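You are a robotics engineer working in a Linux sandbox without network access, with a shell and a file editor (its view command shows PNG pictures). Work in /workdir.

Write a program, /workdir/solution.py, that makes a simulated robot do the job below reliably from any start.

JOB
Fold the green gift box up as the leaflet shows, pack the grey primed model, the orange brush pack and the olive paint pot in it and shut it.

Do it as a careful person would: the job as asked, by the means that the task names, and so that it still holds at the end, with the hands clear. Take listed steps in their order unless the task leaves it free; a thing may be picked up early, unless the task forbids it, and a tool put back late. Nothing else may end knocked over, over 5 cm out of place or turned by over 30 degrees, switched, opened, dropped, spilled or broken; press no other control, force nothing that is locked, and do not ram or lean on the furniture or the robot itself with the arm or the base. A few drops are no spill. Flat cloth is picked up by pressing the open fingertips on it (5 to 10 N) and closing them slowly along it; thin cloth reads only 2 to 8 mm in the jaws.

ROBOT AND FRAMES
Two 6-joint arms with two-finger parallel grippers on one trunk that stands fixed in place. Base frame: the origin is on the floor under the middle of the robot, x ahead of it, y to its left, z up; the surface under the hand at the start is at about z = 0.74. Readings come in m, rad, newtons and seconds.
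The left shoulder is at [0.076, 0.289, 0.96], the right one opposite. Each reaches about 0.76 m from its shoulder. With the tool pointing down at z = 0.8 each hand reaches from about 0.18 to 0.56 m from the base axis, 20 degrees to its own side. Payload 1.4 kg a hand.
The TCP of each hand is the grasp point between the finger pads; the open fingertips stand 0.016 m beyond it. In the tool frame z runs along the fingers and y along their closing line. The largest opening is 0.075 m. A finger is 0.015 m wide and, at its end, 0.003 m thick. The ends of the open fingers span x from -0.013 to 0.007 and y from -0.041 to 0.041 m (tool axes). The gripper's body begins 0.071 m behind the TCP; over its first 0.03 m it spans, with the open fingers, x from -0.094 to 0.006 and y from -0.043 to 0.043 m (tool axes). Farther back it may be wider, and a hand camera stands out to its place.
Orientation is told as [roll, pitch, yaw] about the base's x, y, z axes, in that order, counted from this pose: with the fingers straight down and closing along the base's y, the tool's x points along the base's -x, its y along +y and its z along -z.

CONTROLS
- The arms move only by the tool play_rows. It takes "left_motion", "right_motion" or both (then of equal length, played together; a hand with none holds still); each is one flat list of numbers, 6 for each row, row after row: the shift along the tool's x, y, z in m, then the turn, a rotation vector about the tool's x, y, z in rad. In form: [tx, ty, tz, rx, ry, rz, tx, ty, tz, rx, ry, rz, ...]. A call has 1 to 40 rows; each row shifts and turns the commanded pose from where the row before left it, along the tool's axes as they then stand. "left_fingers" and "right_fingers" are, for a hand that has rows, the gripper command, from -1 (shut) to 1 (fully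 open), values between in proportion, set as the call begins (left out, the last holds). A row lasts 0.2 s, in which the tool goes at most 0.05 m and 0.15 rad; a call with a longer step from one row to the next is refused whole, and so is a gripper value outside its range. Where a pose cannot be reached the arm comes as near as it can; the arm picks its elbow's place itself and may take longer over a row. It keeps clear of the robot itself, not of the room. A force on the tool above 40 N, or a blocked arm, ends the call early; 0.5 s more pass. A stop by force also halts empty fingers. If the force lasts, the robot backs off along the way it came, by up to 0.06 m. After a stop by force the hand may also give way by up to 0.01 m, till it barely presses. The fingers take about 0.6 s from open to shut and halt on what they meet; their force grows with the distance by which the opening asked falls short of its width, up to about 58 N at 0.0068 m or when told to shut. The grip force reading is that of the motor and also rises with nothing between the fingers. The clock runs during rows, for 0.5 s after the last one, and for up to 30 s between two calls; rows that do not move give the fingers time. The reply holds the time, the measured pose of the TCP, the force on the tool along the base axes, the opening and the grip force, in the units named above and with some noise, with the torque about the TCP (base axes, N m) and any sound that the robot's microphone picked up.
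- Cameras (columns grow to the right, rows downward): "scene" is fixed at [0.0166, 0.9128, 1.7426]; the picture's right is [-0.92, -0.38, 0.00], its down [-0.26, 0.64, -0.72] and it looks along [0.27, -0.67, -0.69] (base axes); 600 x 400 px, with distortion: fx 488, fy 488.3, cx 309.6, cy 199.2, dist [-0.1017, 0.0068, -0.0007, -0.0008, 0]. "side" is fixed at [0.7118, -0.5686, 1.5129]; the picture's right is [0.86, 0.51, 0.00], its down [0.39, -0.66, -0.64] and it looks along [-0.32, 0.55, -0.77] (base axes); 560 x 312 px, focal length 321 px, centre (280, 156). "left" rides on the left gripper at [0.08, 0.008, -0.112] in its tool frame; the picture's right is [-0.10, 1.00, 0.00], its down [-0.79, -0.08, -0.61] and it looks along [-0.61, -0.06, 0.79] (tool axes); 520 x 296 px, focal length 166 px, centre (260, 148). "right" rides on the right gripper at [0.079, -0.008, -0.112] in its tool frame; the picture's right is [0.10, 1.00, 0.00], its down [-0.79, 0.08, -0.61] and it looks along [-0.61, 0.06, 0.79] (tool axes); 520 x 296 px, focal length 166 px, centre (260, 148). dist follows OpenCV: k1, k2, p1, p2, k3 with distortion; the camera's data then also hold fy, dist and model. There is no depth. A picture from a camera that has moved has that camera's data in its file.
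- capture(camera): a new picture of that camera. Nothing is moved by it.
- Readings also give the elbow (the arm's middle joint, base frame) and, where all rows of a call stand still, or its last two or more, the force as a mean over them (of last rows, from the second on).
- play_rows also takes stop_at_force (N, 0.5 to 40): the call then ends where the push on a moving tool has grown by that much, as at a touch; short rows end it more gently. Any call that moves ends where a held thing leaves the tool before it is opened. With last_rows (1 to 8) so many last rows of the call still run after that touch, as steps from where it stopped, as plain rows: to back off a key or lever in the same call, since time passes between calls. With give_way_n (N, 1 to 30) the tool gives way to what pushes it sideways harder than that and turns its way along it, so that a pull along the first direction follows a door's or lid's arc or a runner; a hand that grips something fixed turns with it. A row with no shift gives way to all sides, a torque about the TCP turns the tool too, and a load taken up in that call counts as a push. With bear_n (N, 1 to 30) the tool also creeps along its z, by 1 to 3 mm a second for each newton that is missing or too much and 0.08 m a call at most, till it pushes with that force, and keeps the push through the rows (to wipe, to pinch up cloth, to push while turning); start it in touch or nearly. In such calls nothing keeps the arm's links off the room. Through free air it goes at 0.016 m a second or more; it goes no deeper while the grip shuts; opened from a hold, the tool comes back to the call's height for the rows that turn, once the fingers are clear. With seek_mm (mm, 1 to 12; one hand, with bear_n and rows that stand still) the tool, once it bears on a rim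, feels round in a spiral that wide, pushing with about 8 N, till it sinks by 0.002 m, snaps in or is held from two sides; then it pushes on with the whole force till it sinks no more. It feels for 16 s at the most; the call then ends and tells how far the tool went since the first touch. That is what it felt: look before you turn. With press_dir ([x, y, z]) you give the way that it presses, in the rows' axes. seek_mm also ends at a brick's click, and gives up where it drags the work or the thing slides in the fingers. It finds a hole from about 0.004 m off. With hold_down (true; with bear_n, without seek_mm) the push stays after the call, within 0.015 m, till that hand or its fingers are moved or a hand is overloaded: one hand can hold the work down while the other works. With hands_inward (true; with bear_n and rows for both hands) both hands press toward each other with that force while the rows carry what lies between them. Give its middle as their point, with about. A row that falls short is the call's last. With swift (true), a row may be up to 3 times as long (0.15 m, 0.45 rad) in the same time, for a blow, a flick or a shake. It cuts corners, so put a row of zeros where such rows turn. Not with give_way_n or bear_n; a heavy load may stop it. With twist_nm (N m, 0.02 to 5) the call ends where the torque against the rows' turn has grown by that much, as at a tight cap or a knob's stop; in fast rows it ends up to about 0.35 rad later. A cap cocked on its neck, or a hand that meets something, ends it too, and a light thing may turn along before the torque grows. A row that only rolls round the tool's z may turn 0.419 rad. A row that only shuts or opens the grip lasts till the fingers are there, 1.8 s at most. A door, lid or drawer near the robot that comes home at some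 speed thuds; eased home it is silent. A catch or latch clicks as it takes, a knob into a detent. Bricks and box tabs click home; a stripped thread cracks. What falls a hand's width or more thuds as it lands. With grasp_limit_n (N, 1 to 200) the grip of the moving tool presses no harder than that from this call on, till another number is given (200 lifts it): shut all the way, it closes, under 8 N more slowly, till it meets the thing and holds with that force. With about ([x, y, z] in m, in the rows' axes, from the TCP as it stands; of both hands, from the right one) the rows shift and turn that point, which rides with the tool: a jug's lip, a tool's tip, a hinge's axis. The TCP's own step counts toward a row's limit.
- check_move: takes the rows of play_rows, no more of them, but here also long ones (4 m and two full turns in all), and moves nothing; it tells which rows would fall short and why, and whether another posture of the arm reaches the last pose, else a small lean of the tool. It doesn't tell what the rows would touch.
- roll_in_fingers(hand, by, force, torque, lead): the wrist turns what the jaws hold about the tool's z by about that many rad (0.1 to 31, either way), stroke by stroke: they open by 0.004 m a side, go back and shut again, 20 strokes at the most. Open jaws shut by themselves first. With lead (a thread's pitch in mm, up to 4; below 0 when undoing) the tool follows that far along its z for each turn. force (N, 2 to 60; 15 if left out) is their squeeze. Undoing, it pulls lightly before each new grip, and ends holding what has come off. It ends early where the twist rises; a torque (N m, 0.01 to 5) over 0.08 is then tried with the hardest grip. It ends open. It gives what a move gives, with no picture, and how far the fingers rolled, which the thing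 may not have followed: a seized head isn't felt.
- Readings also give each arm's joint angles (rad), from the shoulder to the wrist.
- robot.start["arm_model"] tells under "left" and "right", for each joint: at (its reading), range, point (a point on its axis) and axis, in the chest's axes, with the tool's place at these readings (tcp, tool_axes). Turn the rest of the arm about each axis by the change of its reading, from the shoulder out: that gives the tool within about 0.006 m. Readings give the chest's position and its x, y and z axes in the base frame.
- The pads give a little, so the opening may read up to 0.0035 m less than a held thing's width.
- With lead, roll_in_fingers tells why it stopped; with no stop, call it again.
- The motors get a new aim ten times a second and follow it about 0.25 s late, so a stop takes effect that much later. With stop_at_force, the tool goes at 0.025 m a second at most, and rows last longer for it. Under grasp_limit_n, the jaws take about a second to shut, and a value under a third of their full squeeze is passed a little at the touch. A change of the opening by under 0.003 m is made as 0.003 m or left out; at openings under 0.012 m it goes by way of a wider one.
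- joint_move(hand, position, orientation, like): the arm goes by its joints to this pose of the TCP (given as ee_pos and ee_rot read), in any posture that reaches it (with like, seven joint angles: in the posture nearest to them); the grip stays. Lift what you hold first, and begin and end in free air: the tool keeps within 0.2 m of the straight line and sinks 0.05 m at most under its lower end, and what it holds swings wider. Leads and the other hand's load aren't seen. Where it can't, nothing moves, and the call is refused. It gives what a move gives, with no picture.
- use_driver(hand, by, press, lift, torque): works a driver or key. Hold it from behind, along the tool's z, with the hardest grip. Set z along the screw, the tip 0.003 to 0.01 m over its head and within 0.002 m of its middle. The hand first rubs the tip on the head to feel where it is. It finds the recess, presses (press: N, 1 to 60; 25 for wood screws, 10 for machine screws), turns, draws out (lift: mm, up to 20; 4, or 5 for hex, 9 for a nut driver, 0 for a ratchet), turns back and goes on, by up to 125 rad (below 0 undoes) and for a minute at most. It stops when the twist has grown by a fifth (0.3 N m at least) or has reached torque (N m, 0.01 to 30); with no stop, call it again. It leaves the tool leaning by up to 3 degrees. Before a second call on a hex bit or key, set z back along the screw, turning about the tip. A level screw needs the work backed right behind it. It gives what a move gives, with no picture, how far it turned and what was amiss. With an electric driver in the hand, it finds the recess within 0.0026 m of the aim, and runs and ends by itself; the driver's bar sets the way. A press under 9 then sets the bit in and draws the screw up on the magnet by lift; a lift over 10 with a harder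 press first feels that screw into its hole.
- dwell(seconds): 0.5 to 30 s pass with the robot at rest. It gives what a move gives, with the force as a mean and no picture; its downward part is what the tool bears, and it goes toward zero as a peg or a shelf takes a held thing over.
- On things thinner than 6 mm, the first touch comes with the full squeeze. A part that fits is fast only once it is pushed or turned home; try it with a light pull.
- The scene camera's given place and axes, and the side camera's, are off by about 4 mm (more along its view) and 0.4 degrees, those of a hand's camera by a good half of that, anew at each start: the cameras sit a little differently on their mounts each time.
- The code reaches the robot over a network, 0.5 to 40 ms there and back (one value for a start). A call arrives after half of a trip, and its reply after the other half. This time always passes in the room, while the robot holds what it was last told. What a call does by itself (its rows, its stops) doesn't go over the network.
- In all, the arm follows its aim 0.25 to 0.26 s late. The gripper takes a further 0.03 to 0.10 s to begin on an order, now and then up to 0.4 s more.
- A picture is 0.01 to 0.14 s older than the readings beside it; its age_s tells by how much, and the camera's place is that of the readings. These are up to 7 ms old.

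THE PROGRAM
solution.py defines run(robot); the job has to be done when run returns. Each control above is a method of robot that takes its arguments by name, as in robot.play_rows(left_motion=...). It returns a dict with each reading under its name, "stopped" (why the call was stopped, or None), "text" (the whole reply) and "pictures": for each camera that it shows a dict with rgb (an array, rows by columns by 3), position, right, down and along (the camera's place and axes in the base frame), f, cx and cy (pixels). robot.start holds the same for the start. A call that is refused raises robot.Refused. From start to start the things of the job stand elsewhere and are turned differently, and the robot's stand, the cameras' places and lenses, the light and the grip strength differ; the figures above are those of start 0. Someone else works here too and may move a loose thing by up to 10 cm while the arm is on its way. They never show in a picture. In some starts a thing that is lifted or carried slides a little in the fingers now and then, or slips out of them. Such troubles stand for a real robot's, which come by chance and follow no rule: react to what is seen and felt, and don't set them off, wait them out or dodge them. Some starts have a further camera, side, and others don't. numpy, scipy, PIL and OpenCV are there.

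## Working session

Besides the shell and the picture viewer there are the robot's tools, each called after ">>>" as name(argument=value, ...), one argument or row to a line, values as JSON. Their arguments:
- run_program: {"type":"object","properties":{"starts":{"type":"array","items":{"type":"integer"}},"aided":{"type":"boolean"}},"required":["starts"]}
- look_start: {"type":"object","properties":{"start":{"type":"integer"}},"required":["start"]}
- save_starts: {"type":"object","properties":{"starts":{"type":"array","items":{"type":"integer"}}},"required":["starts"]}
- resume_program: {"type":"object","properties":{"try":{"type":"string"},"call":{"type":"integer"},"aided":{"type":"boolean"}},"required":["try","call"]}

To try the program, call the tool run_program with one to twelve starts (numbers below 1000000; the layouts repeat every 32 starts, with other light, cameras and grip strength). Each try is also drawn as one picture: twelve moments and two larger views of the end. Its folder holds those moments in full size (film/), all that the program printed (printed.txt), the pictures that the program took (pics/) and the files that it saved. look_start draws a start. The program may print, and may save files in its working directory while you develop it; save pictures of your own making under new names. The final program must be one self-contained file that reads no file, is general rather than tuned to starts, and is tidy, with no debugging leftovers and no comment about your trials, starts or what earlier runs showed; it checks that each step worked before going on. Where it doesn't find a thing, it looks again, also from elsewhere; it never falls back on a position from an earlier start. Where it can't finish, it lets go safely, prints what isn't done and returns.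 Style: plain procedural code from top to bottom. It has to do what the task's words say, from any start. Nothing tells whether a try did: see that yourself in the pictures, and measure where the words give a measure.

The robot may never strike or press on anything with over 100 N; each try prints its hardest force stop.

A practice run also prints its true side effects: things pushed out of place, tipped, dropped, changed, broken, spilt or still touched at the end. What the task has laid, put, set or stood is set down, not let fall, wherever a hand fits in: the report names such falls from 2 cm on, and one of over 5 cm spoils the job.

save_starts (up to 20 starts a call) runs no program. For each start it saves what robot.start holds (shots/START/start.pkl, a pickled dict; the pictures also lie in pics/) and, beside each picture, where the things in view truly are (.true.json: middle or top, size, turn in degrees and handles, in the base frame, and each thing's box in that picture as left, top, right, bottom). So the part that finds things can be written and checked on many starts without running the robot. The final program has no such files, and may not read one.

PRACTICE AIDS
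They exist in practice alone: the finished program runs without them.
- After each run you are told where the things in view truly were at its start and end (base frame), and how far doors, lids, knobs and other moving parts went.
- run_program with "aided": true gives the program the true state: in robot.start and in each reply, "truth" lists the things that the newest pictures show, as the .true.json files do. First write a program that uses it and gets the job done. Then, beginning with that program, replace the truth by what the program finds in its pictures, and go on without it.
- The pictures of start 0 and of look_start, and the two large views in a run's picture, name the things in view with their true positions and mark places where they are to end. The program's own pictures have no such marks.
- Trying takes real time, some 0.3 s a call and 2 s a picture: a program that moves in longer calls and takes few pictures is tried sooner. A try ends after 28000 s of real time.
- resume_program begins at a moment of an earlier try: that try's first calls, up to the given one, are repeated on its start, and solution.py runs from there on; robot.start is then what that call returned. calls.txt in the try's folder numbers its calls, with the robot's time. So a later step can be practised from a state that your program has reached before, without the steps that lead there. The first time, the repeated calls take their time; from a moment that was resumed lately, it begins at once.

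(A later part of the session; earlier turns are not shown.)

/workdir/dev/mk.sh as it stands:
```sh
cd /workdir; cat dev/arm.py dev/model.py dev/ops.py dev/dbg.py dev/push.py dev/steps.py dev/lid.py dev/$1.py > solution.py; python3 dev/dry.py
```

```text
truly, at the start (base frame, m): green gift box middle [0.38, 0.164, 0.741], turned 3.0 degrees; grey primed model middle [0.405, -0.061, 0.757], turned 141.0 degrees; green gift box inside top [0.38, 0.166, 0.743], turned 3.0 degrees; orange brush pack middle [0.253, -0.058, 0.75], turned 142.0 degrees; olive paint pot middle [0.504, -0.087, 0.756], turned 144.0 degrees; green gift box back wall middle [0.375, 0.266, 0.741], turned to -0.0 degrees (shut 90.0, open 0.0); green gift box left back ear middle [0.259, 0.259, 0.741], turned to 0.0 degrees (shut 90.0, open 0.0); green gift box left side middle [0.264, 0.158, 0.741], turned to 0.0 degrees (shut 90.0, open 0.0); green gift box right back ear middle [0.491, 0.271, 0.741], turned to 0.0 degrees (shut 90.0, open 0.0); green gift box right side middle [0.496, 0.17, 0.741], turned to 0.0 degrees (shut 90.0, open 0.0); green gift box lid middle [0.37, 0.361, 0.741], turned to 0.0 degrees (shut 90.0, open 0.0); green gift box inner wall middle [0.388, 0.008, 0.741], turned to 0.0 degrees (shut 90.0, open 0.0); green gift box front wall middle [0.385, 0.063, 0.741], turned to -0.0 degrees (shut 90.0, open 0.0); green gift box left lid wing middle [0.264, 0.359, 0.741], turned to 0.0 degrees (shut 90.0, open 0.0); green gift box wall top middle [0.387, 0.035, 0.741], turned to -0.0 degrees (shut 90.0, open 0.0); green gift box right lid wing middle [0.475, 0.37, 0.741], turned to 0.0 degrees (shut 90.0, open 0.0)
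truly, at the end (base frame, m): green gift box middle [0.418, 0.05, 0.742], turned -2.0 degrees; grey primed model middle [0.431, -0.26, 0.757], turned 121.0 degrees; green gift box inside top [0.418, 0.051, 0.743], turned -2.0 degrees; orange brush pack middle [0.297, -0.276, 0.75], turned 123.0 degrees; olive paint pot middle [0.546, -0.241, 0.756], turned 142.0 degrees; green gift box left front ear middle [0.351, -0.028, 0.766], turned to 75.9 degrees (shut 90.0, open 0.0); green gift box left side middle [0.326, 0.054, 0.766], turned to 89.1 degrees (shut 90.0, open 0.0); green gift box left back ear middle [0.357, 0.127, 0.766], turned to 88.0 degrees (shut 90.0, open 0.0); green gift box left lid wing middle [0.321, 0.254, 0.742], turned to 1.2 degrees (shut 90.0, open 0.0); green gift box inner wall middle [0.411, -0.104, 0.762], turned to 2.7 degrees (shut 90.0, open 0.0); green gift box wall top middle [0.413, -0.078, 0.753], turned to 2.7 degrees (shut 90.0, open 0.0); green gift box front wall middle [0.414, -0.051, 0.747], turned to 12.6 degrees (shut 90.0, open 0.0); green gift box right front ear middle [0.48, -0.037, 0.768], turned to 68.6 degrees (shut 90.0, open 0.0); green gift box lid middle [0.427, 0.247, 0.741], turned to 0.0 degrees (shut 90.0, open 0.0); green gift box back wall middle [0.422, 0.151, 0.742], turned to -0.0 degrees (shut 90.0, open 0.0); green gift box lid flap middle [0.431, 0.338, 0.742], turned to 0.1 degrees (shut 90.0, open 0.0)
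truly, parts that move: green gift box back wall turns from 90 (shut) to 0 (open) degrees: -0 at the start, -2.8 to 0.4 on the way, -0 at the end; green gift box left back ear turns from 90 (shut) to 0 (open) degrees: 0 at the start, -40.7 to 148.4 on the way, 88 at the end; green gift box left side turns from 90 (shut) to 0 (open) degrees: 0 at the start, 0 to 151.2 on the way, 89.1 at the end; green gift box right back ear turns from 90 (shut) to 0 (open) degrees: 0 at the start, -25.7 to 147.5 on the way, 87.7 at the end; green gift box right side turns from 90 (shut) to 0 (open) degrees: 0 at the start, -0.1 to 146.9 on the way, 86.4 at the end; green gift box lid turns from 90 (shut) to 0 (open) degrees: 0 at the start, 0 to 2.2 on the way, 0 at the end; green gift box inner wall turns from 90 (shut) to 0 (open) degrees: 0 at the start, -3.5 to 31.2 on the way, 2.7 at the end; green gift box front wall turns from 90 (shut) to 0 (open) degrees: -0 at the start, -4.1 to 90.5 on the way, 12.6 at the end
gave up lock_front could not lock the inner wall box 0.398 0.037 -5 off [-20.3 -12.9  -3.2] NS=90 FS=87 NF=79(76) FF=70 NB=86 FB=87 FW=16(13) WT=-22(3) IW=23(3) wt3

start 181: the program ran to its end; ended at 1501 s after 704 calls; force stops 1, the hardest at 40 N; side effects: none; picture: runs/133_start181/film.png
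truly, at the start (base frame, m): green gift box middle [0.387, 0.108, 0.741], turned 37.0 degrees; grey primed model middle [0.607, -0.233, 0.757], turned 91.0 degrees; green gift box inside top [0.386, 0.11, 0.743], turned 37.0 degrees; orange brush pack middle [0.307, -0.242, 0.75], turned -102.0 degrees; olive paint pot middle [0.4, -0.198, 0.756], turned 37.0 degrees; green gift box left side middle [0.294, 0.038, 0.741], turned to 0.0 degrees (shut 90.0, open 0.0); green gift box left back ear middle [0.233, 0.118, 0.741], turned to 0.0 degrees (shut 90.0, open 0.0); green gift box left front ear middle [0.356, -0.043, 0.741], turned to -0.0 degrees (shut 90.0, open 0.0); green gift box back wall middle [0.325, 0.189, 0.741], turned to -0.0 degrees (shut 90.0, open 0.0); green gift box front wall middle [0.448, 0.028, 0.741], turned to -0.0 degrees (shut 90.0, open 0.0); green gift box left lid wing middle [0.181, 0.204, 0.741], turned to 0.0 degrees (shut 90.0, open 0.0); green gift box wall top middle [0.465, 0.005, 0.741], turned to -0.0 degrees (shut 90.0, open 0.0); green gift box lid middle [0.267, 0.265, 0.741], turned to -0.0 degrees (shut 90.0, open 0.0); green gift box inner wall middle [0.481, -0.016, 0.741], turned to -0.0 degrees (shut 90.0, open 0.0); green gift box right side middle [0.479, 0.179, 0.741], turned to 0.0 degrees (shut 90.0, open 0.0); green gift box right back ear middle [0.418, 0.259, 0.741], turned to 0.0 degrees (shut 90.0, open 0.0)
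truly, at the end (base frame, m): green gift box middle [0.412, 0.033, 0.741], turned 17.0 degrees; grey primed model middle [0.407, 0.063, 0.76], turned 105.0 degrees; green gift box inside top [0.411, 0.034, 0.743], turned 17.0 degrees; orange brush pack middle [0.402, -0.001, 0.753], turned -163.0 degrees; blue box lid middle [0.436, -0.595, 0.757], turned -90.0 degrees; green gift box back wall middle [0.389, 0.107, 0.766], turned to 87.6 degrees (shut 90.0, open 0.0); green gift box left back ear middle [0.33, 0.084, 0.765], turned to 89.5 degrees (shut 90.0, open 0.0); green gift box right back ear middle [0.452, 0.122, 0.766], turned to 89.4 degrees (shut 90.0, open 0.0)
truly, parts that move: green gift box left side turns from 90 (shut) to 0 (open) degrees: 0 at the start, 0 to 155.9 on the way, 91.1 at the end; green gift box left back ear turns from 90 (shut) to 0 (open) degrees: 0 at the start, -56.3 to 148.6 on the way, 89.5 at the end; green gift box left front ear turns from 90 (shut) to 0 (open) degrees: -0 at the start, -55.9 to 129.8 on the way, 89.6 at the end; green gift box back wall turns from 90 (shut) to 0 (open) degrees: -0 at the start, -2.1 to 90.5 on the way, 87.6 at the end; green gift box front wall turns from 90 (shut) to 0 (open) degrees: -0 at the start, -6.6 to 90.5 on the way, 89.4 at the end; green gift box left lid wing turns from 90 (shut) to 0 (open) degrees: 0 at the start, 0 to 154.4 on the way, 92.1 at the end; green gift box wall top turns from 90 (shut) to 0 (open) degrees: -0 at the start, -0.4 to 90.7 on the way, 89.5 at the end; green gift box lid turns from 90 (shut) to 0 (open) degrees: -0 at the start, -2.8 to 94.9 on the way, 94.9 at the end
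done shut_box 704 box 0.421 0.041 19 off [8.8 8.5 1.5] NB=85(90) FB=85(89) FW=89 BW=88 LID=92(95) NW=93 FWi=95(92) FL=88(85) wt90

start 179: the program ran to its end; ended at 1746 s after 810 calls; force stops 0; side effects: gift model on the floor; picture: runs/133_start179/film.png
truly, at the start (base frame, m): green gift box middle [0.56, 0.18, 0.741], turned 29.0 degrees; grey primed model middle [0.653, -0.089, 0.757], turned 10.0 degrees; green gift box inside top [0.559, 0.181, 0.743], turned 29.0 degrees; orange brush pack middle [0.493, -0.15, 0.75], turned -174.0 degrees; olive paint pot middle [0.44, -0.091, 0.756], turned 146.0 degrees; green gift box left front ear middle [0.508, 0.034, 0.741], turned to -0.0 degrees (shut 90.0, open 0.0); green gift box left back ear middle [0.41, 0.212, 0.741], turned to 0.0 degrees (shut 90.0, open 0.0); green gift box left side middle [0.458, 0.124, 0.741], turned to 0.0 degrees (shut 90.0, open 0.0); green gift box left lid wing middle [0.371, 0.304, 0.741], turned to 0.0 degrees (shut 90.0, open 0.0); green gift box back wall middle [0.511, 0.269, 0.741], turned to -0.0 degrees (shut 90.0, open 0.0); green gift box lid middle [0.465, 0.353, 0.741], turned to -0.0 degrees (shut 90.0, open 0.0); green gift box wall top middle [0.622, 0.067, 0.741], turned to -0.0 degrees (shut 90.0, open 0.0); green gift box front wall middle [0.609, 0.091, 0.741], turned to -0.0 degrees (shut 90.0, open 0.0); green gift box inner wall middle [0.636, 0.043, 0.741], turned to -0.0 degrees (shut 90.0, open 0.0); green gift box lid flap middle [0.421, 0.433, 0.741], turned to 0.0 degrees (shut 90.0, open 0.0)
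truly, at the end (base frame, m): green gift box middle [0.458, 0.066, 0.741], turned -11.0 degrees; grey primed model middle [0.171, -0.706, 0.025], turned 136.0 degrees; green gift box inside top [0.458, 0.068, 0.743], turned -11.0 degrees; orange brush pack middle [0.497, -0.248, 0.75], turned -179.0 degrees; olive paint pot middle [0.462, -0.327, 0.756], turned 146.0 degrees; green gift box left lid wing middle [0.408, 0.267, 0.8], turned to 92.8 degrees (shut 90.0, open 0.0); green gift box lid flap middle [0.506, 0.324, 0.823], turned to 59.9 degrees (shut 90.0, open 0.0); green gift box lid middle [0.493, 0.254, 0.781], turned to -1.0 degrees (shut 90.0, open 0.0); blue box lid middle [0.586, -0.495, 0.757], turned -90.0 degrees; green gift box left back ear middle [0.409, 0.151, 0.765], turned to 87.8 degrees (shut 90.0, open 0.0); green gift box wall top middle [0.444, -0.006, 0.791], turned to 89.7 degrees (shut 90.0, open 0.0); green gift box front wall middle [0.444, -0.009, 0.766], turned to 89.4 degrees (shut 90.0, open 0.0); green gift box left front ear middle [0.384, 0.005, 0.765], turned to 89.6 degrees (shut 90.0, open 0.0); green gift box inner wall middle [0.445, -0.002, 0.766], turned to 89.5 degrees (shut 90.0, open 0.0); green gift box right lid wing middle [0.577, 0.235, 0.8], turned to 92.8 degrees (shut 90.0, open 0.0); green gift box back wall middle [0.476, 0.165, 0.75], turned to 19.6 degrees (shut 90.0, open 0.0)
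truly, parts that move: green gift box left front ear turns from 90 (shut) to 0 (open) degrees: -0 at the start, -50.8 to 130.6 on the way, 89.6 at the end; green gift box left back ear turns from 90 (shut) to 0 (open) degrees: 0 at the start, -51.2 to 147.5 on the way, 87.8 at the end; green gift box left side turns from 90 (shut) to 0 (open) degrees: 0 at the start, 0 to 154.3 on the way, 91.4 at the end; green gift box left lid wing turns from 90 (shut) to 0 (open) degrees: 0 at the start, 0 to 154.9 on the way, 92.8 at the end; green gift box back wall turns from 90 (shut) to 0 (open) degrees: -0 at the start, -2.9 to 37.7 on the way, 19.6 at the end; green gift box lid turns from 90 (shut) to 0 (open) degrees: -0 at the start, -4.6 to 10.4 on the way, -1 at the end; green gift box wall top turns from 90 (shut) to 0 (open) degrees: -0 at the start, -2.1 to 90.6 on the way, 89.7 at the end; green gift box front wall turns from 90 (shut) to 0 (open) degrees: -0 at the start, -4 to 90.5 on the way, 89.4 at the end
gave up pack_items the model was not found box 0.456 0.057 -12 off [-1.7 -8.6 -1.2] NB=87 FB=88 FW=91 BW=20 LID=-2 NW=93 FWi=91 FL=61 wt90
```

```bash
cd /workdir; grep -H '!!' runs/133_start*/log.txt | sed -E 's/ \(the readings.*one//; s/; the commanded pose is now the measured one//' | cut -c14-220; echo; sed -n '/## 9/,$p' runs/133_start179/log.txt | cut -c1-220
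```

```text
t153/log.txt:365s !! Miss stopped in row 6 (left hand): the force on the tool passed its limit at 40 N ['raise_near_side:1794', 'follow:833', 'play:722']
t154/log.txt:284s !! Miss right hand out of reach, approached as far as the arm can: row 33 (row 33: the arm would meet the other arm; short by 0.014 m and 0.0 rad) ['slide:1654', 'together:841', 'play:722']
t155/log.txt:1067s !! Miss right hand out of reach, approached as far as the arm can: row 4 (row 4: the arm would meet the other arm; short by 0.009 m and 0.0 rad) ['twist:1976', 'leave_wall:1934', 'follow:8
t156/log.txt:363s !! Miss left hand out of reach, approached as far as the arm can: row 1 (row 1: the arm can't take that pose from this posture; short by 0.0 m and 0.052 rad) ['raise_near_side:1796', 'fold_
t167/log.txt:998s !! Miss the fingers missed the card ['move_box:1686', 'drag:1673', 'hold_wall:1928', 'grip_card:1735']
t179/log.txt:1605s !! Miss the model is not where it was ['sight_item:1407']
t179/log.txt:1646s !! Miss the model is not where it was ['sight_item:1407']
t179/log.txt:1746s !! GiveUp the model was not found ['seek_item:1274']
t181/log.txt:792s !! Miss stopped in row 6 (right hand): the force on the tool passed its limit at 40 N ['roll_in:1887', 'follow:833', 'play:722']

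1517s ## 9 pack_items call 686 real 1775
1517s lock
1517s push_down -4 25
1517s   best_place 0.80 [ 0.455  0.06  -0.207]
1517s move_box [ 0.455  0.06  -0.207]
1522s   glance 115/146 [-0.9 -1.3 -0.3]
1538s   look box 0.457 0.058 -12 off [-0.6 -7.9 -1. ] NB=86 FB=88 FW=89 BW=20 LID=-2 NW=93 FWi=92 FL=60 wt81
1544s   prepare l2:0.80
1561s   look box 0.457 0.058 -12 off [-1.3 -8.4 -1.1] NB=87 FB=88 FW=90 BW=21 LID=-3 NW=93 FWi=92 FL=61 wt90
1561s carry_item model [ 0.447  0.091 -0.211] True
1571s   sight_item 23 [ 0.431 -0.451 -1.643]
1581s   look box 0.457 0.058 -12 off [-0.6 -8.3 -1.1] NB=86 FB=88 FW=89 BW=21 LID=-3 NW=93 FWi=92 FL=61 wt90
1581s draw_near model
1587s   sight_item 7 [ 0.427 -0.451 -1.584]
  >> play_rows 1600.8 heard: thud
1605s !! Miss the model is not where it was ['sight_item:1407']
1605s let_go
1622s   look box 0.456 0.058 -12 off [-1.5 -8.4 -1.1] NB=87 FB=88 FW=91 BW=20 LID=-2 NW=93 FWi=91 FL=61 wt90
1622s seek_item model
1640s draw_near model
1646s !! Miss the model is not where it was ['sight_item:1407']
1646s let_go
1663s   look box 0.456 0.057 -12 off [-1.7 -8.6 -1.2] NB=87 FB=88 FW=91 BW=20 LID=-2 NW=93 FWi=91 FL=61 wt90
1663s seek_item model
1746s !! GiveUp the model was not found ['seek_item:1274']
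```

```bash
cd /workdir; sed -n '/## 5/,$p' runs/133_start167/log.txt | cut -c1-200; grep take_bearings runs/133_start167/log.txt runs/131_start135/log.txt | cut -c1-220
```

```text
728s ## 5 fold_front call 325 real 829
728s raise_front
728s   best_place 0.40 [ 0.4    0.04  -0.087]
728s move_box [ 0.4    0.04  -0.087]
728s   best_place 0.40 [ 0.4    0.04  -0.087]
728s move_box [ 0.4    0.04  -0.087]
728s   best_place 0.40 [ 0.4    0.04  -0.087]
728s move_box [ 0.4    0.04  -0.087]
761s   prepare r10:0.80 l37:0.09
766s   glance 128/173 [ 1.2 -2.1 -0.2]
827s   look box 0.397 0.046 -2 off [-19.4 -11.8  -2.5] NS=91 FS=80 NF=90 FF=81 NB=86 FB=87 FW=52 WT=4 IW=5 wt4
827s straighten far side
833s   prepare l2:0.80
849s   look box 0.391 0.047 -1 off [-19.9 -10.7  -2.4] NS=91 FS=87 NF=89 FF=86 NB=86 FB=87 FW=50 WT=3 IW=6 wt4
849s ## 6 lock_front call 362 real 998
849s lock
849s roll_in
849s   best_place 0.14 [ 0.4    0.04  -0.087]
849s   prepare r27:0.80 l88:0.14
884s   glance 122/134 [ 1.1 -2.2 -0.1]
932s push_down -4 25
936s   prepare l0:0.80
958s   look box 0.395 0.144 -5 off [-15.3 -11.3  -2.8] NS=91 FS=86 NF=79 FF=77 NB=88 FB=87 FW=99(14) WT=-2(2) IW=85(2) wt2
958s lock
958s roll_in
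958s   best_place 0.14 [ 0.4    0.04  -0.087]
958s move_box [ 0.4    0.04  -0.087]
994s   glance 80/124 [ 0.6 -0.3 -0.3]
998s !! Miss the fingers missed the card ['move_box:1686', 'drag:1673', 'hold_wall:1928', 'grip_card:1735']
998s let_go
1016s   look box 0.396 0.145 -5 off [-14.1 -10.   -2.6] NS=90 FS=87 NF=80(77) FF=78 NB=86 FB=87 FW=15 WT=-27(2) IW=33(2) wt2
1016s lock
1016s roll_in
1016s   best_place 0.14 [ 0.4    0.04  -0.087]
1016s move_box [ 0.4    0.04  -0.087]
1054s   glance 124/137 [-1.5 -1.   0. ]
1072s   look box 0.400 0.039 -4 off [-19.5 -12.8  -2.4] NS=90 FS=87 NF=80(77) FF=79 NB=86 FB=87 FW=17(14) WT=-27(2) IW=29(2) wt2
1072s   best_place 0.14 [ 0.4    0.04  -0.087]
1072s   prepare r26:0.80 l88:0.14
1106s   glance 123/136 [ 1.5 -0.9 -0.1]
1156s push_down -4 25
1160s   prepare l1:0.80
1182s   look box 0.400 0.037 -5 off [-20.8 -13.   -3.2] NS=91 FS=88 NF=80(77) FF=69 NB=86 FB=87 FW=16(12) WT=-27(3) IW=28(3) wt3
1182s lock
1182s roll_in
1182s   best_place 0.23 [ 0.37  -0.02   0.033]
1182s   prepare r27:0.80 l88:0.14
1217s   glance 119/130 [ 1.6 -1.3 -0. ]
1266s push_down -4 25
1270s   prepare l2:0.80
1291s   look box 0.394 0.035 -7 off [-20.6 -12.3  -2.6] NS=91 FS=86 NF=79(76) FF=63 NB=86 FB=87 FW=16(12) WT=-26(3) IW=27(3) wt3
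1291s lock
1291s roll_in
1291s   best_place 0.14 [ 0.4    0.04  -0.087]
1325s   prepare r26:0.80 l88:0.14
1329s   glance 113/124 [ 1.2 -1.5 -0.1]
1379s push_down -4 25
1383s   prepare l3:0.80
1404s   look box 0.389 0.032 -8 off [-21.1 -12.1  -2.3] NS=91 FS=87 NF=79(76) FF=64 NB=86 FB=87 FW=15(12) WT=-25(3) IW=27(3) wt3
1404s lock
1404s roll_in
1404s   best_place 0.23 [ 0.37  -0.02   0.033]
1404s move_box [ 0.37  -0.02   0.033]
1438s   glance 116/129 [-1.3  0.1 -0.3]
1454s   look box 0.373 -0.016 3 off [-23.5 -12.3  -2.4] NS=91 FS=87 NF=80(76) FF=64 NB=86 FB=87 FW=15(12) WT=-23(3) IW=25(3) wt3
1454s   best_place 0.23 [ 0.37  -0.02   0.033]
1487s   prepare r15:0.79 l213:0.51
1490s   glance 122/165 [0.6 1.7 0.1]
1540s push_down -4 25
1540s   best_place 0.80 [ 0.4    0.04  -0.087]
1540s move_box [ 0.4    0.04  -0.087]
1546s   glance 128/192 [-2.9 -2.3 -0.5]
1562s   look box 0.377 -0.016 3 off [-21.3  -9.6  -2.5] NS=89 FS=88 NF=14(76) FF=70 NB=86 FB=87 FW=13 WT=-21(3) IW=26(3) wt3
1572s   glance 93/107 [ 1.5 -2.  -0.2]
1589s   look box 0.398 0.037 -5 off [-20.3 -12.8  -3.2] NS=90 FS=87 NF=79(76) FF=70 NB=86 FB=87 FW=16(13) WT=-22(3) IW=24(3) wt3
1594s   prepare l0:0.80
1610s   look box 0.398 0.037 -5 off [-20.3 -12.9  -3.2] NS=90 FS=87 NF=79(76) FF=70 NB=86 FB=87 FW=16(13) WT=-22(3) IW=23(3) wt3
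runs/133_start167/log.txt:39s   take_bearings 9 box 0.362 0.150 0 off [-17.6 -13.8  -3. ] wt0 {'l': [-2.8, -1.3, 1.1, 1.1, 0.2, 3.0], 'r': [-3.4, -1.3, 3.9, 6.6, 2.3, -1.8]}
runs/133_start167/log.txt:256s   take_bearings 10 box 0.412 0.087 32 off [-16.2 -12.   -3. ] wt0 {'l': [-2.2, -1.0, 0.6, 1.2, 0.2, 3.4], 'r': [-3.3, 0.6, 1.4, 8.0, 2.2, -1.8]}
runs/131_start135/log.txt:38s   take_bearings 9 box 0.363 0.149 -0 off [-17.2 -15.   -3. ] wt0 {'l': [-2.8, -1.3, 1.8, 0.3, 0.2, 3.1], 'r': [-3.3, -1.2, 3.3, 7.0, 2.2, -1.8]}
runs/131_start135/log.txt:294s   take_bearings 10 box 0.414 0.090 33 off [-16.3 -11.6  -2.9] wt0 {'l': [-2.0, -1.1, 1.3, 0.4, 0.2, 3.7], 'r': [-3.2, 0.8, 0.9, 8.2, 2.2, -1.9]}
```

```bash
cd /workdir; ls; wc -l src/*.py; cat mk.sh
```

```text
dev
mk.sh
pics
runs
shots
solution.py
src
start0
tmp
   231 src/a_arm.py
    80 src/b_card.py
   230 src/c_eyes.py
   149 src/d_plan.py
   198 src/e_move.py
   180 src/f_jobs.py
   146 src/g_survey.py
   119 src/h_look.py
   225 src/i_items.py
   150 src/j_box.py
   282 src/k_fold.py
   116 src/l_main.py
  2106 total
cd /workdir; python3 - "$@" <<'P'
import glob,sys
s='\n\n'.join(open(f).read().rstrip()+'\n' for f in sorted(glob.glob('src/*.py')))
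if len(sys.argv)>1: s+=open('dev/shim.py').read()+open(f'dev/{sys.argv[1]}.py').read()
open('solution.py','w').write(s); compile(s,'solution.py','exec')
P
```

```bash
cd /workdir; cat src/i_items.py; cat src/l_main.py
```

```text
# ---------------------------------------------------------------- handling the items

GENTLE = 10
ASIDE = -0.215


def item_ways(S, name):
    """Ways to take an item across its width, with the jaws opened generously or just enough. Steps: near, at, lifted, over the box's rim."""
    (long, wide, _), pose, sets = ITEMS[name].size, S.items[name], []
    lines, tilts = (range(0, 180, 15), [0]) if long == wide else ([0], (0, -9, 9, -16, 16))
    line, flip, lean, tilt = grid(np.radians(lines), (1, -1), np.radians(range(-45, 46, 9)), tilts)
    axes, height = turn(2, pose[2] + np.pi / 2 + line), 0.006 + 0.007 * np.abs(np.sin(lean)) + wide / 2 * np.abs(sin(tilt))
    origin = lying(pose)[1] + axes[..., 1] * 0.008 * np.tan(lean)[:, None] + UP * height[:, None]
    for spare in (0.022, 0.012):
        ways = make_ways(S, SIDE, [(origin, axes)] * 4, [step(0, 25, back=40), step(0, 0), step(0, 25), step(0, 64)], flip, lean,
                         0.5 * np.abs(lean) + np.abs(tilt) / 40 + 0.3 * (spare < 0.02), wide + spare, tilt)
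        ways.box = pose
        sets.append(keep_off_card(S, ways, [0, 1], opening=ways.opening))
    return sets


def transfer(S, name, goals):
    """The score, the way and the goal that best take an item from where it lies to one of the goals, each given with its cost."""
    things = item_spheres(S, name) + [b - [0, 0, 0, 0.002] for b in packed_spheres(S)]
    things, best, top = [b - [0, 0, 0, 0.004] for b in things], (0, None, None), -9
    for ways in item_ways(S, name):
        grips = options(S, [ways], ways.box, things)[:60]
        chosen = [way.index for way in grips]
        for goal, cost in goals if grips else ():
            there = SimpleNamespace(hands={way.hand for way in grips}, box=goal, poses=moved([a[chosen] for a in ways.poses], ways.box, goal),
                                    states=ways.states, opening=ITEMS[name].size[1] + 0.008, room=np.ones(len(grips)), cost=np.zeros(len(grips)))
            for end in options(S, [keep_off_card(S, there, [1], opening=there.opening, margin=-0.002)], goal, things):
                way, score = grips[end.index], min(end.score, grips[end.index].score)
                if end.hand == way.hand and score - way.cost - cost > top:
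                    best, top = (score, way, goal), score - way.cost - cost
    return best


def places_aside(S, name, start):
    """Free places on the table to the right of where the box is folded, each with its cost."""
    poses = np.stack(grid(np.arange(S.edge + 0.04, 0.6, 0.02), np.arange(-0.46, 0, 0.02), np.radians(range(-180, 180, 30))), 1)
    own = shape_of(name, (0, 0, 0))
    b = np.dstack([carried(own[:, :3] - TABLE * UP, poses), np.tile(own[:, 3], (len(poses), 1))])
    card = spheres(card_points(S.box, S.folds), 0)
    room = np.min([gap(b, np.concatenate([card, *item_spheres(S, name)])), wall_gap(S, b), (b[..., 0] - b[..., 3]).min(1) - S.edge + 0.01], 0)
    cost = 8 * np.maximum(0.04 - room, 0) + 5 * np.maximum((b[..., 1] + b[..., 3]).max(1) - ASIDE + 0.01, 0) + 0.3 * length(poses[:, :2] - start[:2])
    cost += 0.05 * np.abs(wrap(poses[:, 2] - start[2])) + 2 * np.maximum(length(poses[:, :2] - shoulder('right')[:2]) - 0.44, 0)
    order = np.argsort(np.where(room > 0.012, cost, 9))
    return [(poses[k], cost[k]) for k in np.r_[order[:8], order[8:400:25]] if room[k] > 0.012]


def places_in_box(S, name):
    """The model goes along the back wall, the brush pack along the front wall, and the pot beside the pack."""
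    if name == 'model':
        spots = [(-s * BARREL / 2, y, 90 - 90 * s, 0.033 - y) for y in (0.031, 0.026) for s in (1, -1)]
    elif name == 'brush pack':
        spots = [(-0.021 * s, -0.028, yaw, 0) for s in (1, -1) for yaw in (0, 180)]
    else:
        spots = [(-0.055 * np.sign(S.packed['brush pack'][0]), -0.026, yaw, 0) for yaw in range(0, 360, 20)]
    return [(from_box(S, (x, y, np.radians(yaw))), 30 * cost) for x, y, yaw, cost in spots]


def sight_item(S, hand, name, span):
    """Finds an item from close by, near where it was thought to be; gives how far off it was (m, with its turn)."""
    old, (pose, quality) = S.items[name], find_item(S, [take_view(S, hand)], name, S.items[name], (span, span))
    if quality < np.interp(length(pose[:2] - old[:2]), (0.008, 0.03), (0.32, 0.5)):
        del S.items[name]
        raise Miss(f'the {name} is not where it was')
    if name != 'model':
        pose[2] = old[2] + (name == 'brush pack') * wrap(2 * (pose[2] - old[2])) / 2
    S.items[name] = pose
    return length(pose[:2] - old[:2]) + 0.05 * abs(wrap(pose[2] - old[2]))


def draw_near(S, name):
    """Draws an item that is too far off to be taken toward the robot, under a light press of the fingers on its top."""
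    pose, (long, wide, high), sets = S.items[name], ITEMS[name].size, []
    for hand in SIDE:
        shift, swing, flip, tilt = grid(np.array([0, -0.5, 0.5]) * (long - wide), np.radians([0, -15, 15]), (1, -1), (30, 40, 50, 58, 66))
        axes = turn(2, np.arctan2(*(pose[:2] - shoulder(hand)[:2])[::-1]) + swing)
        spots = carried(np.c_[shift, 0 * shift, 0 * shift + high], pose)
        steps = [step(4, 45), step(4, 14), step(4, -6, push=(0, -2.5)), step(-75, -6, push=(-2, -2.5)), step(-75, 45)]
        sets.append(make_ways(S, [hand], [(spots, axes)] * 5, steps, flip, 0 * swing, tilt / 150 + 6 * np.abs(shift) + np.abs(swing) / 3, 0.0, tilt))
    for way in options(S, sets, S.box, item_spheres(S, name))[:1]:
        S.tried.append((way.hand, way.index))
        make_room(S, way)
        toward = way.poses[0][4] - way.poses[0][0]
        view_from(S, way.hand, lying(pose)[1] + 2 * toward + 0.2 * UP, pose, np.degrees(np.arctan2(-toward[1], -toward[0])))
        if sight_item(S, way.hand, name, 0.11) < 0.012:
            arrive(S, way)
            follow(S, way, [1], 0.012, fix=1)
            follow(S, way, [2], 0.006, still=2)
            follow(S, way, [3, 4], 0.008)
            S.items[name] = pose + 0.85 * toward
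            view_from(S, way.hand, lying(pose)[1] + 2.5 * toward + 0.2 * UP, S.items[name], np.degrees(np.arctan2(-toward[1], -toward[0])))
            sight_item(S, way.hand, name, 0.08)
        return
    raise GiveUp(f'the {name} is out of reach')


def has_slipped(S, hand):
    return width(S, hand) < S.held - 0.009


def hover(S, name, way, load, boxed):
    """Carries a held item to just over the place way.at."""
    route(S, way.hand, joints_of(S, way, [2 + boxed])[1][0], load=load)
    follow(S, way, [2 + boxed], fix=2)
    if has_slipped(S, way.hand):
        raise Miss(f'the {name} slipped out')
    if boxed:
        glance(S, way.hand)


def set_down(S, name, way, boxed):
    """Lowers a held item till it stands, and lets go."""
    hand, rest = way.hand, joints_of(S, way, [2 + boxed, 2, 1])[1]
    play(S, {hand: S.command[hand] + rest[1:] - rest[0]}, (0.012, 0.006), still=1)
    play(S, {hand: [S.command[hand]]}, still=3, jaws=width(S, hand) + 0.01)
    S.items[name] = way.at
    play(S, {hand: S.command[hand] + rest[1::-1] - rest[2]}, 0.012)
    follow(S, way, [3], 0.015)


def stand_up(S, way, load):
    """The model is held as it lies on its side. It is put down leaning far toward its dark tracks, so that it settles on them."""
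    hand, (M, origin), view = way.hand, lying(way.at), take_view(S, way.hand)
    point, R, tip, force = [a[1] for a in moved(way.poses, way.box, way.at)]
    x, y = grid(np.arange(0.03, 0.066, 0.002) * np.sign(R[:, 0] @ M[:, 0]), np.arange(0.0115, 0.017, 0.001))
    strips = [sample(view.rgb.max(-1), pixels(view, carried(np.c_[x, side * y, 0 * x + 0.05], way.at))) for side in (1, -1)]
    tracks = 1 if np.percentile(strips[0], 10) < np.percentile(strips[1], 10) else -1
    tipped, foot = M @ turn(0, -0.8 * tracks) @ M.T, origin + 0.015 * tracks * M[:, 1]
    point, R = foot + tipped @ (point - foot), tipped @ R
    poses = [point - 0.06 * R[:, 2], point + 0.003 * UP, point + 0.035 * UP], [R] * 3, [tip] * 3, [force] * 3
    ways = SimpleNamespace(hands=[hand], box=way.at + 0.04 * tracks * M[:, 1], poses=[np.array([a]) for a in poses], opening=0.045, room=1, cost=[0])
    things = [*item_spheres(S), spheres(standing(card_points(S.box, S.folds)), 0)]
    found = [(end.score - cost, end) for goal, cost in places_aside(S, 'model', way.at) for end in options(S, [ways], goal, things)]
    if not found:
        raise Miss('there is no place to stand the model up')
    end = max(found, key=lambda pair: pair[0])[1]
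    end.at = end.box
    follow(S, way, [2], 0.012)
    hover(S, 'model', end, load, False)
    follow(S, end, [1], 0.006, still=1)
    play(S, {hand: [S.command[hand]]}, still=3, jaws=width(S, hand) + 0.012)
    follow(S, end, [0], 0.008)
    S.items['model'] = end.at


def carry_item(S, name, way, goal, boxed):
    """Takes an item and sets it down at goal, or back in its place if the way there is barred."""
    hand, way.at = way.hand, S.items[name]
    route(S, OTHER[hand], home(OTHER[hand]))
    arrive(S, way)
    if sight_item(S, hand, name, 0.11) > 0.02:
        return
    way.at = S.items[name]
    follow(S, way, [0], 0.012, fix=1)
    if sight_item(S, hand, name, 0.02) > 0.01:
        return
    way.at = origin = S.items.pop(name)
    follow(S, way, [1], 0.012, fix=1)
    play(S, {hand: [S.command[hand]]}, still=6, jaws=0, grasp_limit_n=GENTLE)
    S.held = width(S, hand)
    if not 0.014 < S.held < ITEMS[name].size[1] + 0.008:
        raise Miss(f'the {name} is not between the fingers')
    (p, R), body = forward(hand, joints_of(S, way, [1])[0][0] + S.offset[hand]), shape_of(name, origin)
    load = np.c_[(body[:, :3] - p) @ R, body[:, 3]]
    if name == 'model' and S.held < 0.04:
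        return stand_up(S, way, load)
    follow(S, way, [2], 0.012)
    way.at = goal
    try:
        hover(S, name, way, load, boxed)
    except Miss:
        wait(S, 1.5)
        if has_slipped(S, hand):
            raise
        settle(S)
        way.at, boxed = origin, False
        hover(S, name, way, load, boxed)
    set_down(S, name, way, boxed)
    sight_item(S, hand, name, 0.02)


def in_the_way(S, name):
    if name not in S.items:
        seek_item(S, name)
    b = shape_of(name, S.items[name])
    return (b[:, 1] + b[:, 3]).max() > ASIDE + 0.02


def set_aside(S, names):
    """Sets the first of these items that can be taken down out of the way."""
    plans = [(*transfer(S, name, places_aside(S, name, S.items[name])), name) for name in names]
    score, way, goal, name = max(plans, key=lambda plan: min(plan[0], 0.4))
    if score > 0.2:
        carry_item(S, name, way, goal, False)
    else:
        draw_near(S, max(names, key=lambda name: S.items[name][0]))


def is_packed(S, name):
    if name not in S.items and name not in S.packed:
        seek_item(S, name)
    if name in S.items:
        local = np.r_[(S.items[name] - S.box)[:2] @ turn(2, S.box[2])[:2, :2], S.items[name][2] - S.box[2]]
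        body = shape_of(name, local)
        if (np.abs(body[:, :2]) + 0.85 * body[:, 3:] < [0.083, 0.064]).all():
            S.packed[name] = local
            del S.items[name]
    return name in S.packed


def pack(S, name):
    """Puts an item into the box; where no hand reaches both, the box is first drawn nearer or the item set elsewhere."""
    score, way, goal = transfer(S, name, places_in_box(S, name))
    if score > 0.1:
        return carry_item(S, name, way, goal, True)
    for shift in ((0, 0, 0), (-0.015, -0.04, -0.3), (-0.015, -0.08, -0.3)):
        there = SimpleNamespace(**{**vars(S), 'box': usual_place(S, 2) + shift})
        if length((there.box - S.box)[:2]) > 0.015 and path_room(S, box_path(S, there.box)) > 0.2:
            if transfer(there, name, places_in_box(there, name))[0] > 0.3:
                return move_box(S, there.box)
    set_aside(S, [name])
# ---------------------------------------------------------------- the job

def until(S, what, done, action, tries=4, check=look):
    """Does an action, and looks at what came of it, till it has worked."""
    S.tried = []
    for S.tries in range(tries + 1):
        try:
            if S.tries and check:
                check(S)
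            if done():
                return
            if S.tries < tries:
                action()
        except Miss:
            let_go(S)
    raise GiveUp(f'could not {what}')


def bend(S, name, angle, action, *details):
    """Repeats an action till a crease stands at this angle; the more tries it takes, the less will do."""
    until(S, f'fold the {name}', lambda: S.folds[name] > angle - 2.5 * S.tries, lambda: action(S, *details), 5)


def get_ready(S):
    settle(S)
    until(S, 'survey the table', lambda: S.surveyed, lambda: survey(S), 2, None)


def clear_table(S):
    until(S, 'set the items aside', lambda: not any(in_the_way(S, name) for name in ITEMS),
          lambda: set_aside(S, [name for name in ITEMS if in_the_way(S, name)]), 12, None)


def place_blank(S):
    rounds = len(S.rounds)
    until(S, 'bring the blank within reach', lambda: len(S.rounds) > rounds, lambda: bring_blank(S), 3, None)


def fold_sides(S):
    bend(S, 'far side', 50, raise_far_side)
    bend(S, 'near side', 50, raise_near_side)
    for name in SIDES:
        bend(S, name, 86, press_side, name)


def fold_ears(S):
    for name, top, least in zip(EARS, (130, 130, 148, 148), (71, 71, 82, 82)):
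        if name in FRONT:
            bend(S, PANELS[name].parent, 78, press_side, PANELS[name].parent)
        bend(S, name, least, fold_ear, name, top)


def fold_front(S):
    bend(S, 'front wall', 39, raise_front)
    for name in SIDES:
        bend(S, name, 85, straighten, name)


def lock_front(S):
    S.pressed = False
    until(S, 'lock the inner wall', lambda: S.pressed and front_stands(S) and (clicked(S) or S.tries > 3), lambda: lock(S), 6)
    for name in SIDES + FRONT:
        S.folds[name] = 90
    S.creased -= {*SIDES, *FRONT[1:]}


def fold_back(S):
    bend(S, 'back wall', 32, raise_back)


def fold_lid(S):
    for name in ('far wing', 'near wing'):
        bend(S, name, 38, twist, name, 105, 0)
        bend(S, name, 89, twist, name, 157, 20)
    bend(S, 'flap', 48, twist, 'flap', 120, 0)


def pack_items(S):
    lock_front(S)
    for name in ITEMS:
        until(S, f'pack the {name}', lambda: is_packed(S, name), lambda: pack(S, name), 8)


def is_shut(S):
    back, lid, flap = [S.folds[name] for name in ('back wall', 'lid', 'flap')]
    return front_stands(S) and back > 78 and back + lid > 175 and flap > 55


def work_on_lid(S):
    """Presses home a lid that is nearly shut; else shuts it, with its flap bent first if that has gone flat and can be reached."""
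    if S.folds['back wall'] + S.folds['lid'] > 160:
        return push_down(S, -22, 14)
    if S.folds['flap'] < 45:
        with suppress(GiveUp):
            return twist(S, 'flap', 120, 0)
    shut(S)


def shut_box(S):
    until(S, 'shut the lid', lambda: is_shut(S), lambda: work_on_lid(S), 6)


STAGES = (get_ready, clear_table, place_blank, fold_sides, fold_ears, fold_front, lock_front, fold_back, fold_lid, pack_items, shut_box)


def run(robot):
    S = begin(robot)
    for k, stage in enumerate(STAGES):
        try:
            stage(S)
        except Exception as reason:
            print(f'Stopped: {reason}. Not done:', ', '.join(left.__name__.replace('_', ' ') for left in STAGES[k:]))
            break
    else:
        print('The box is folded, packed and shut.')
    let_go(S)
```

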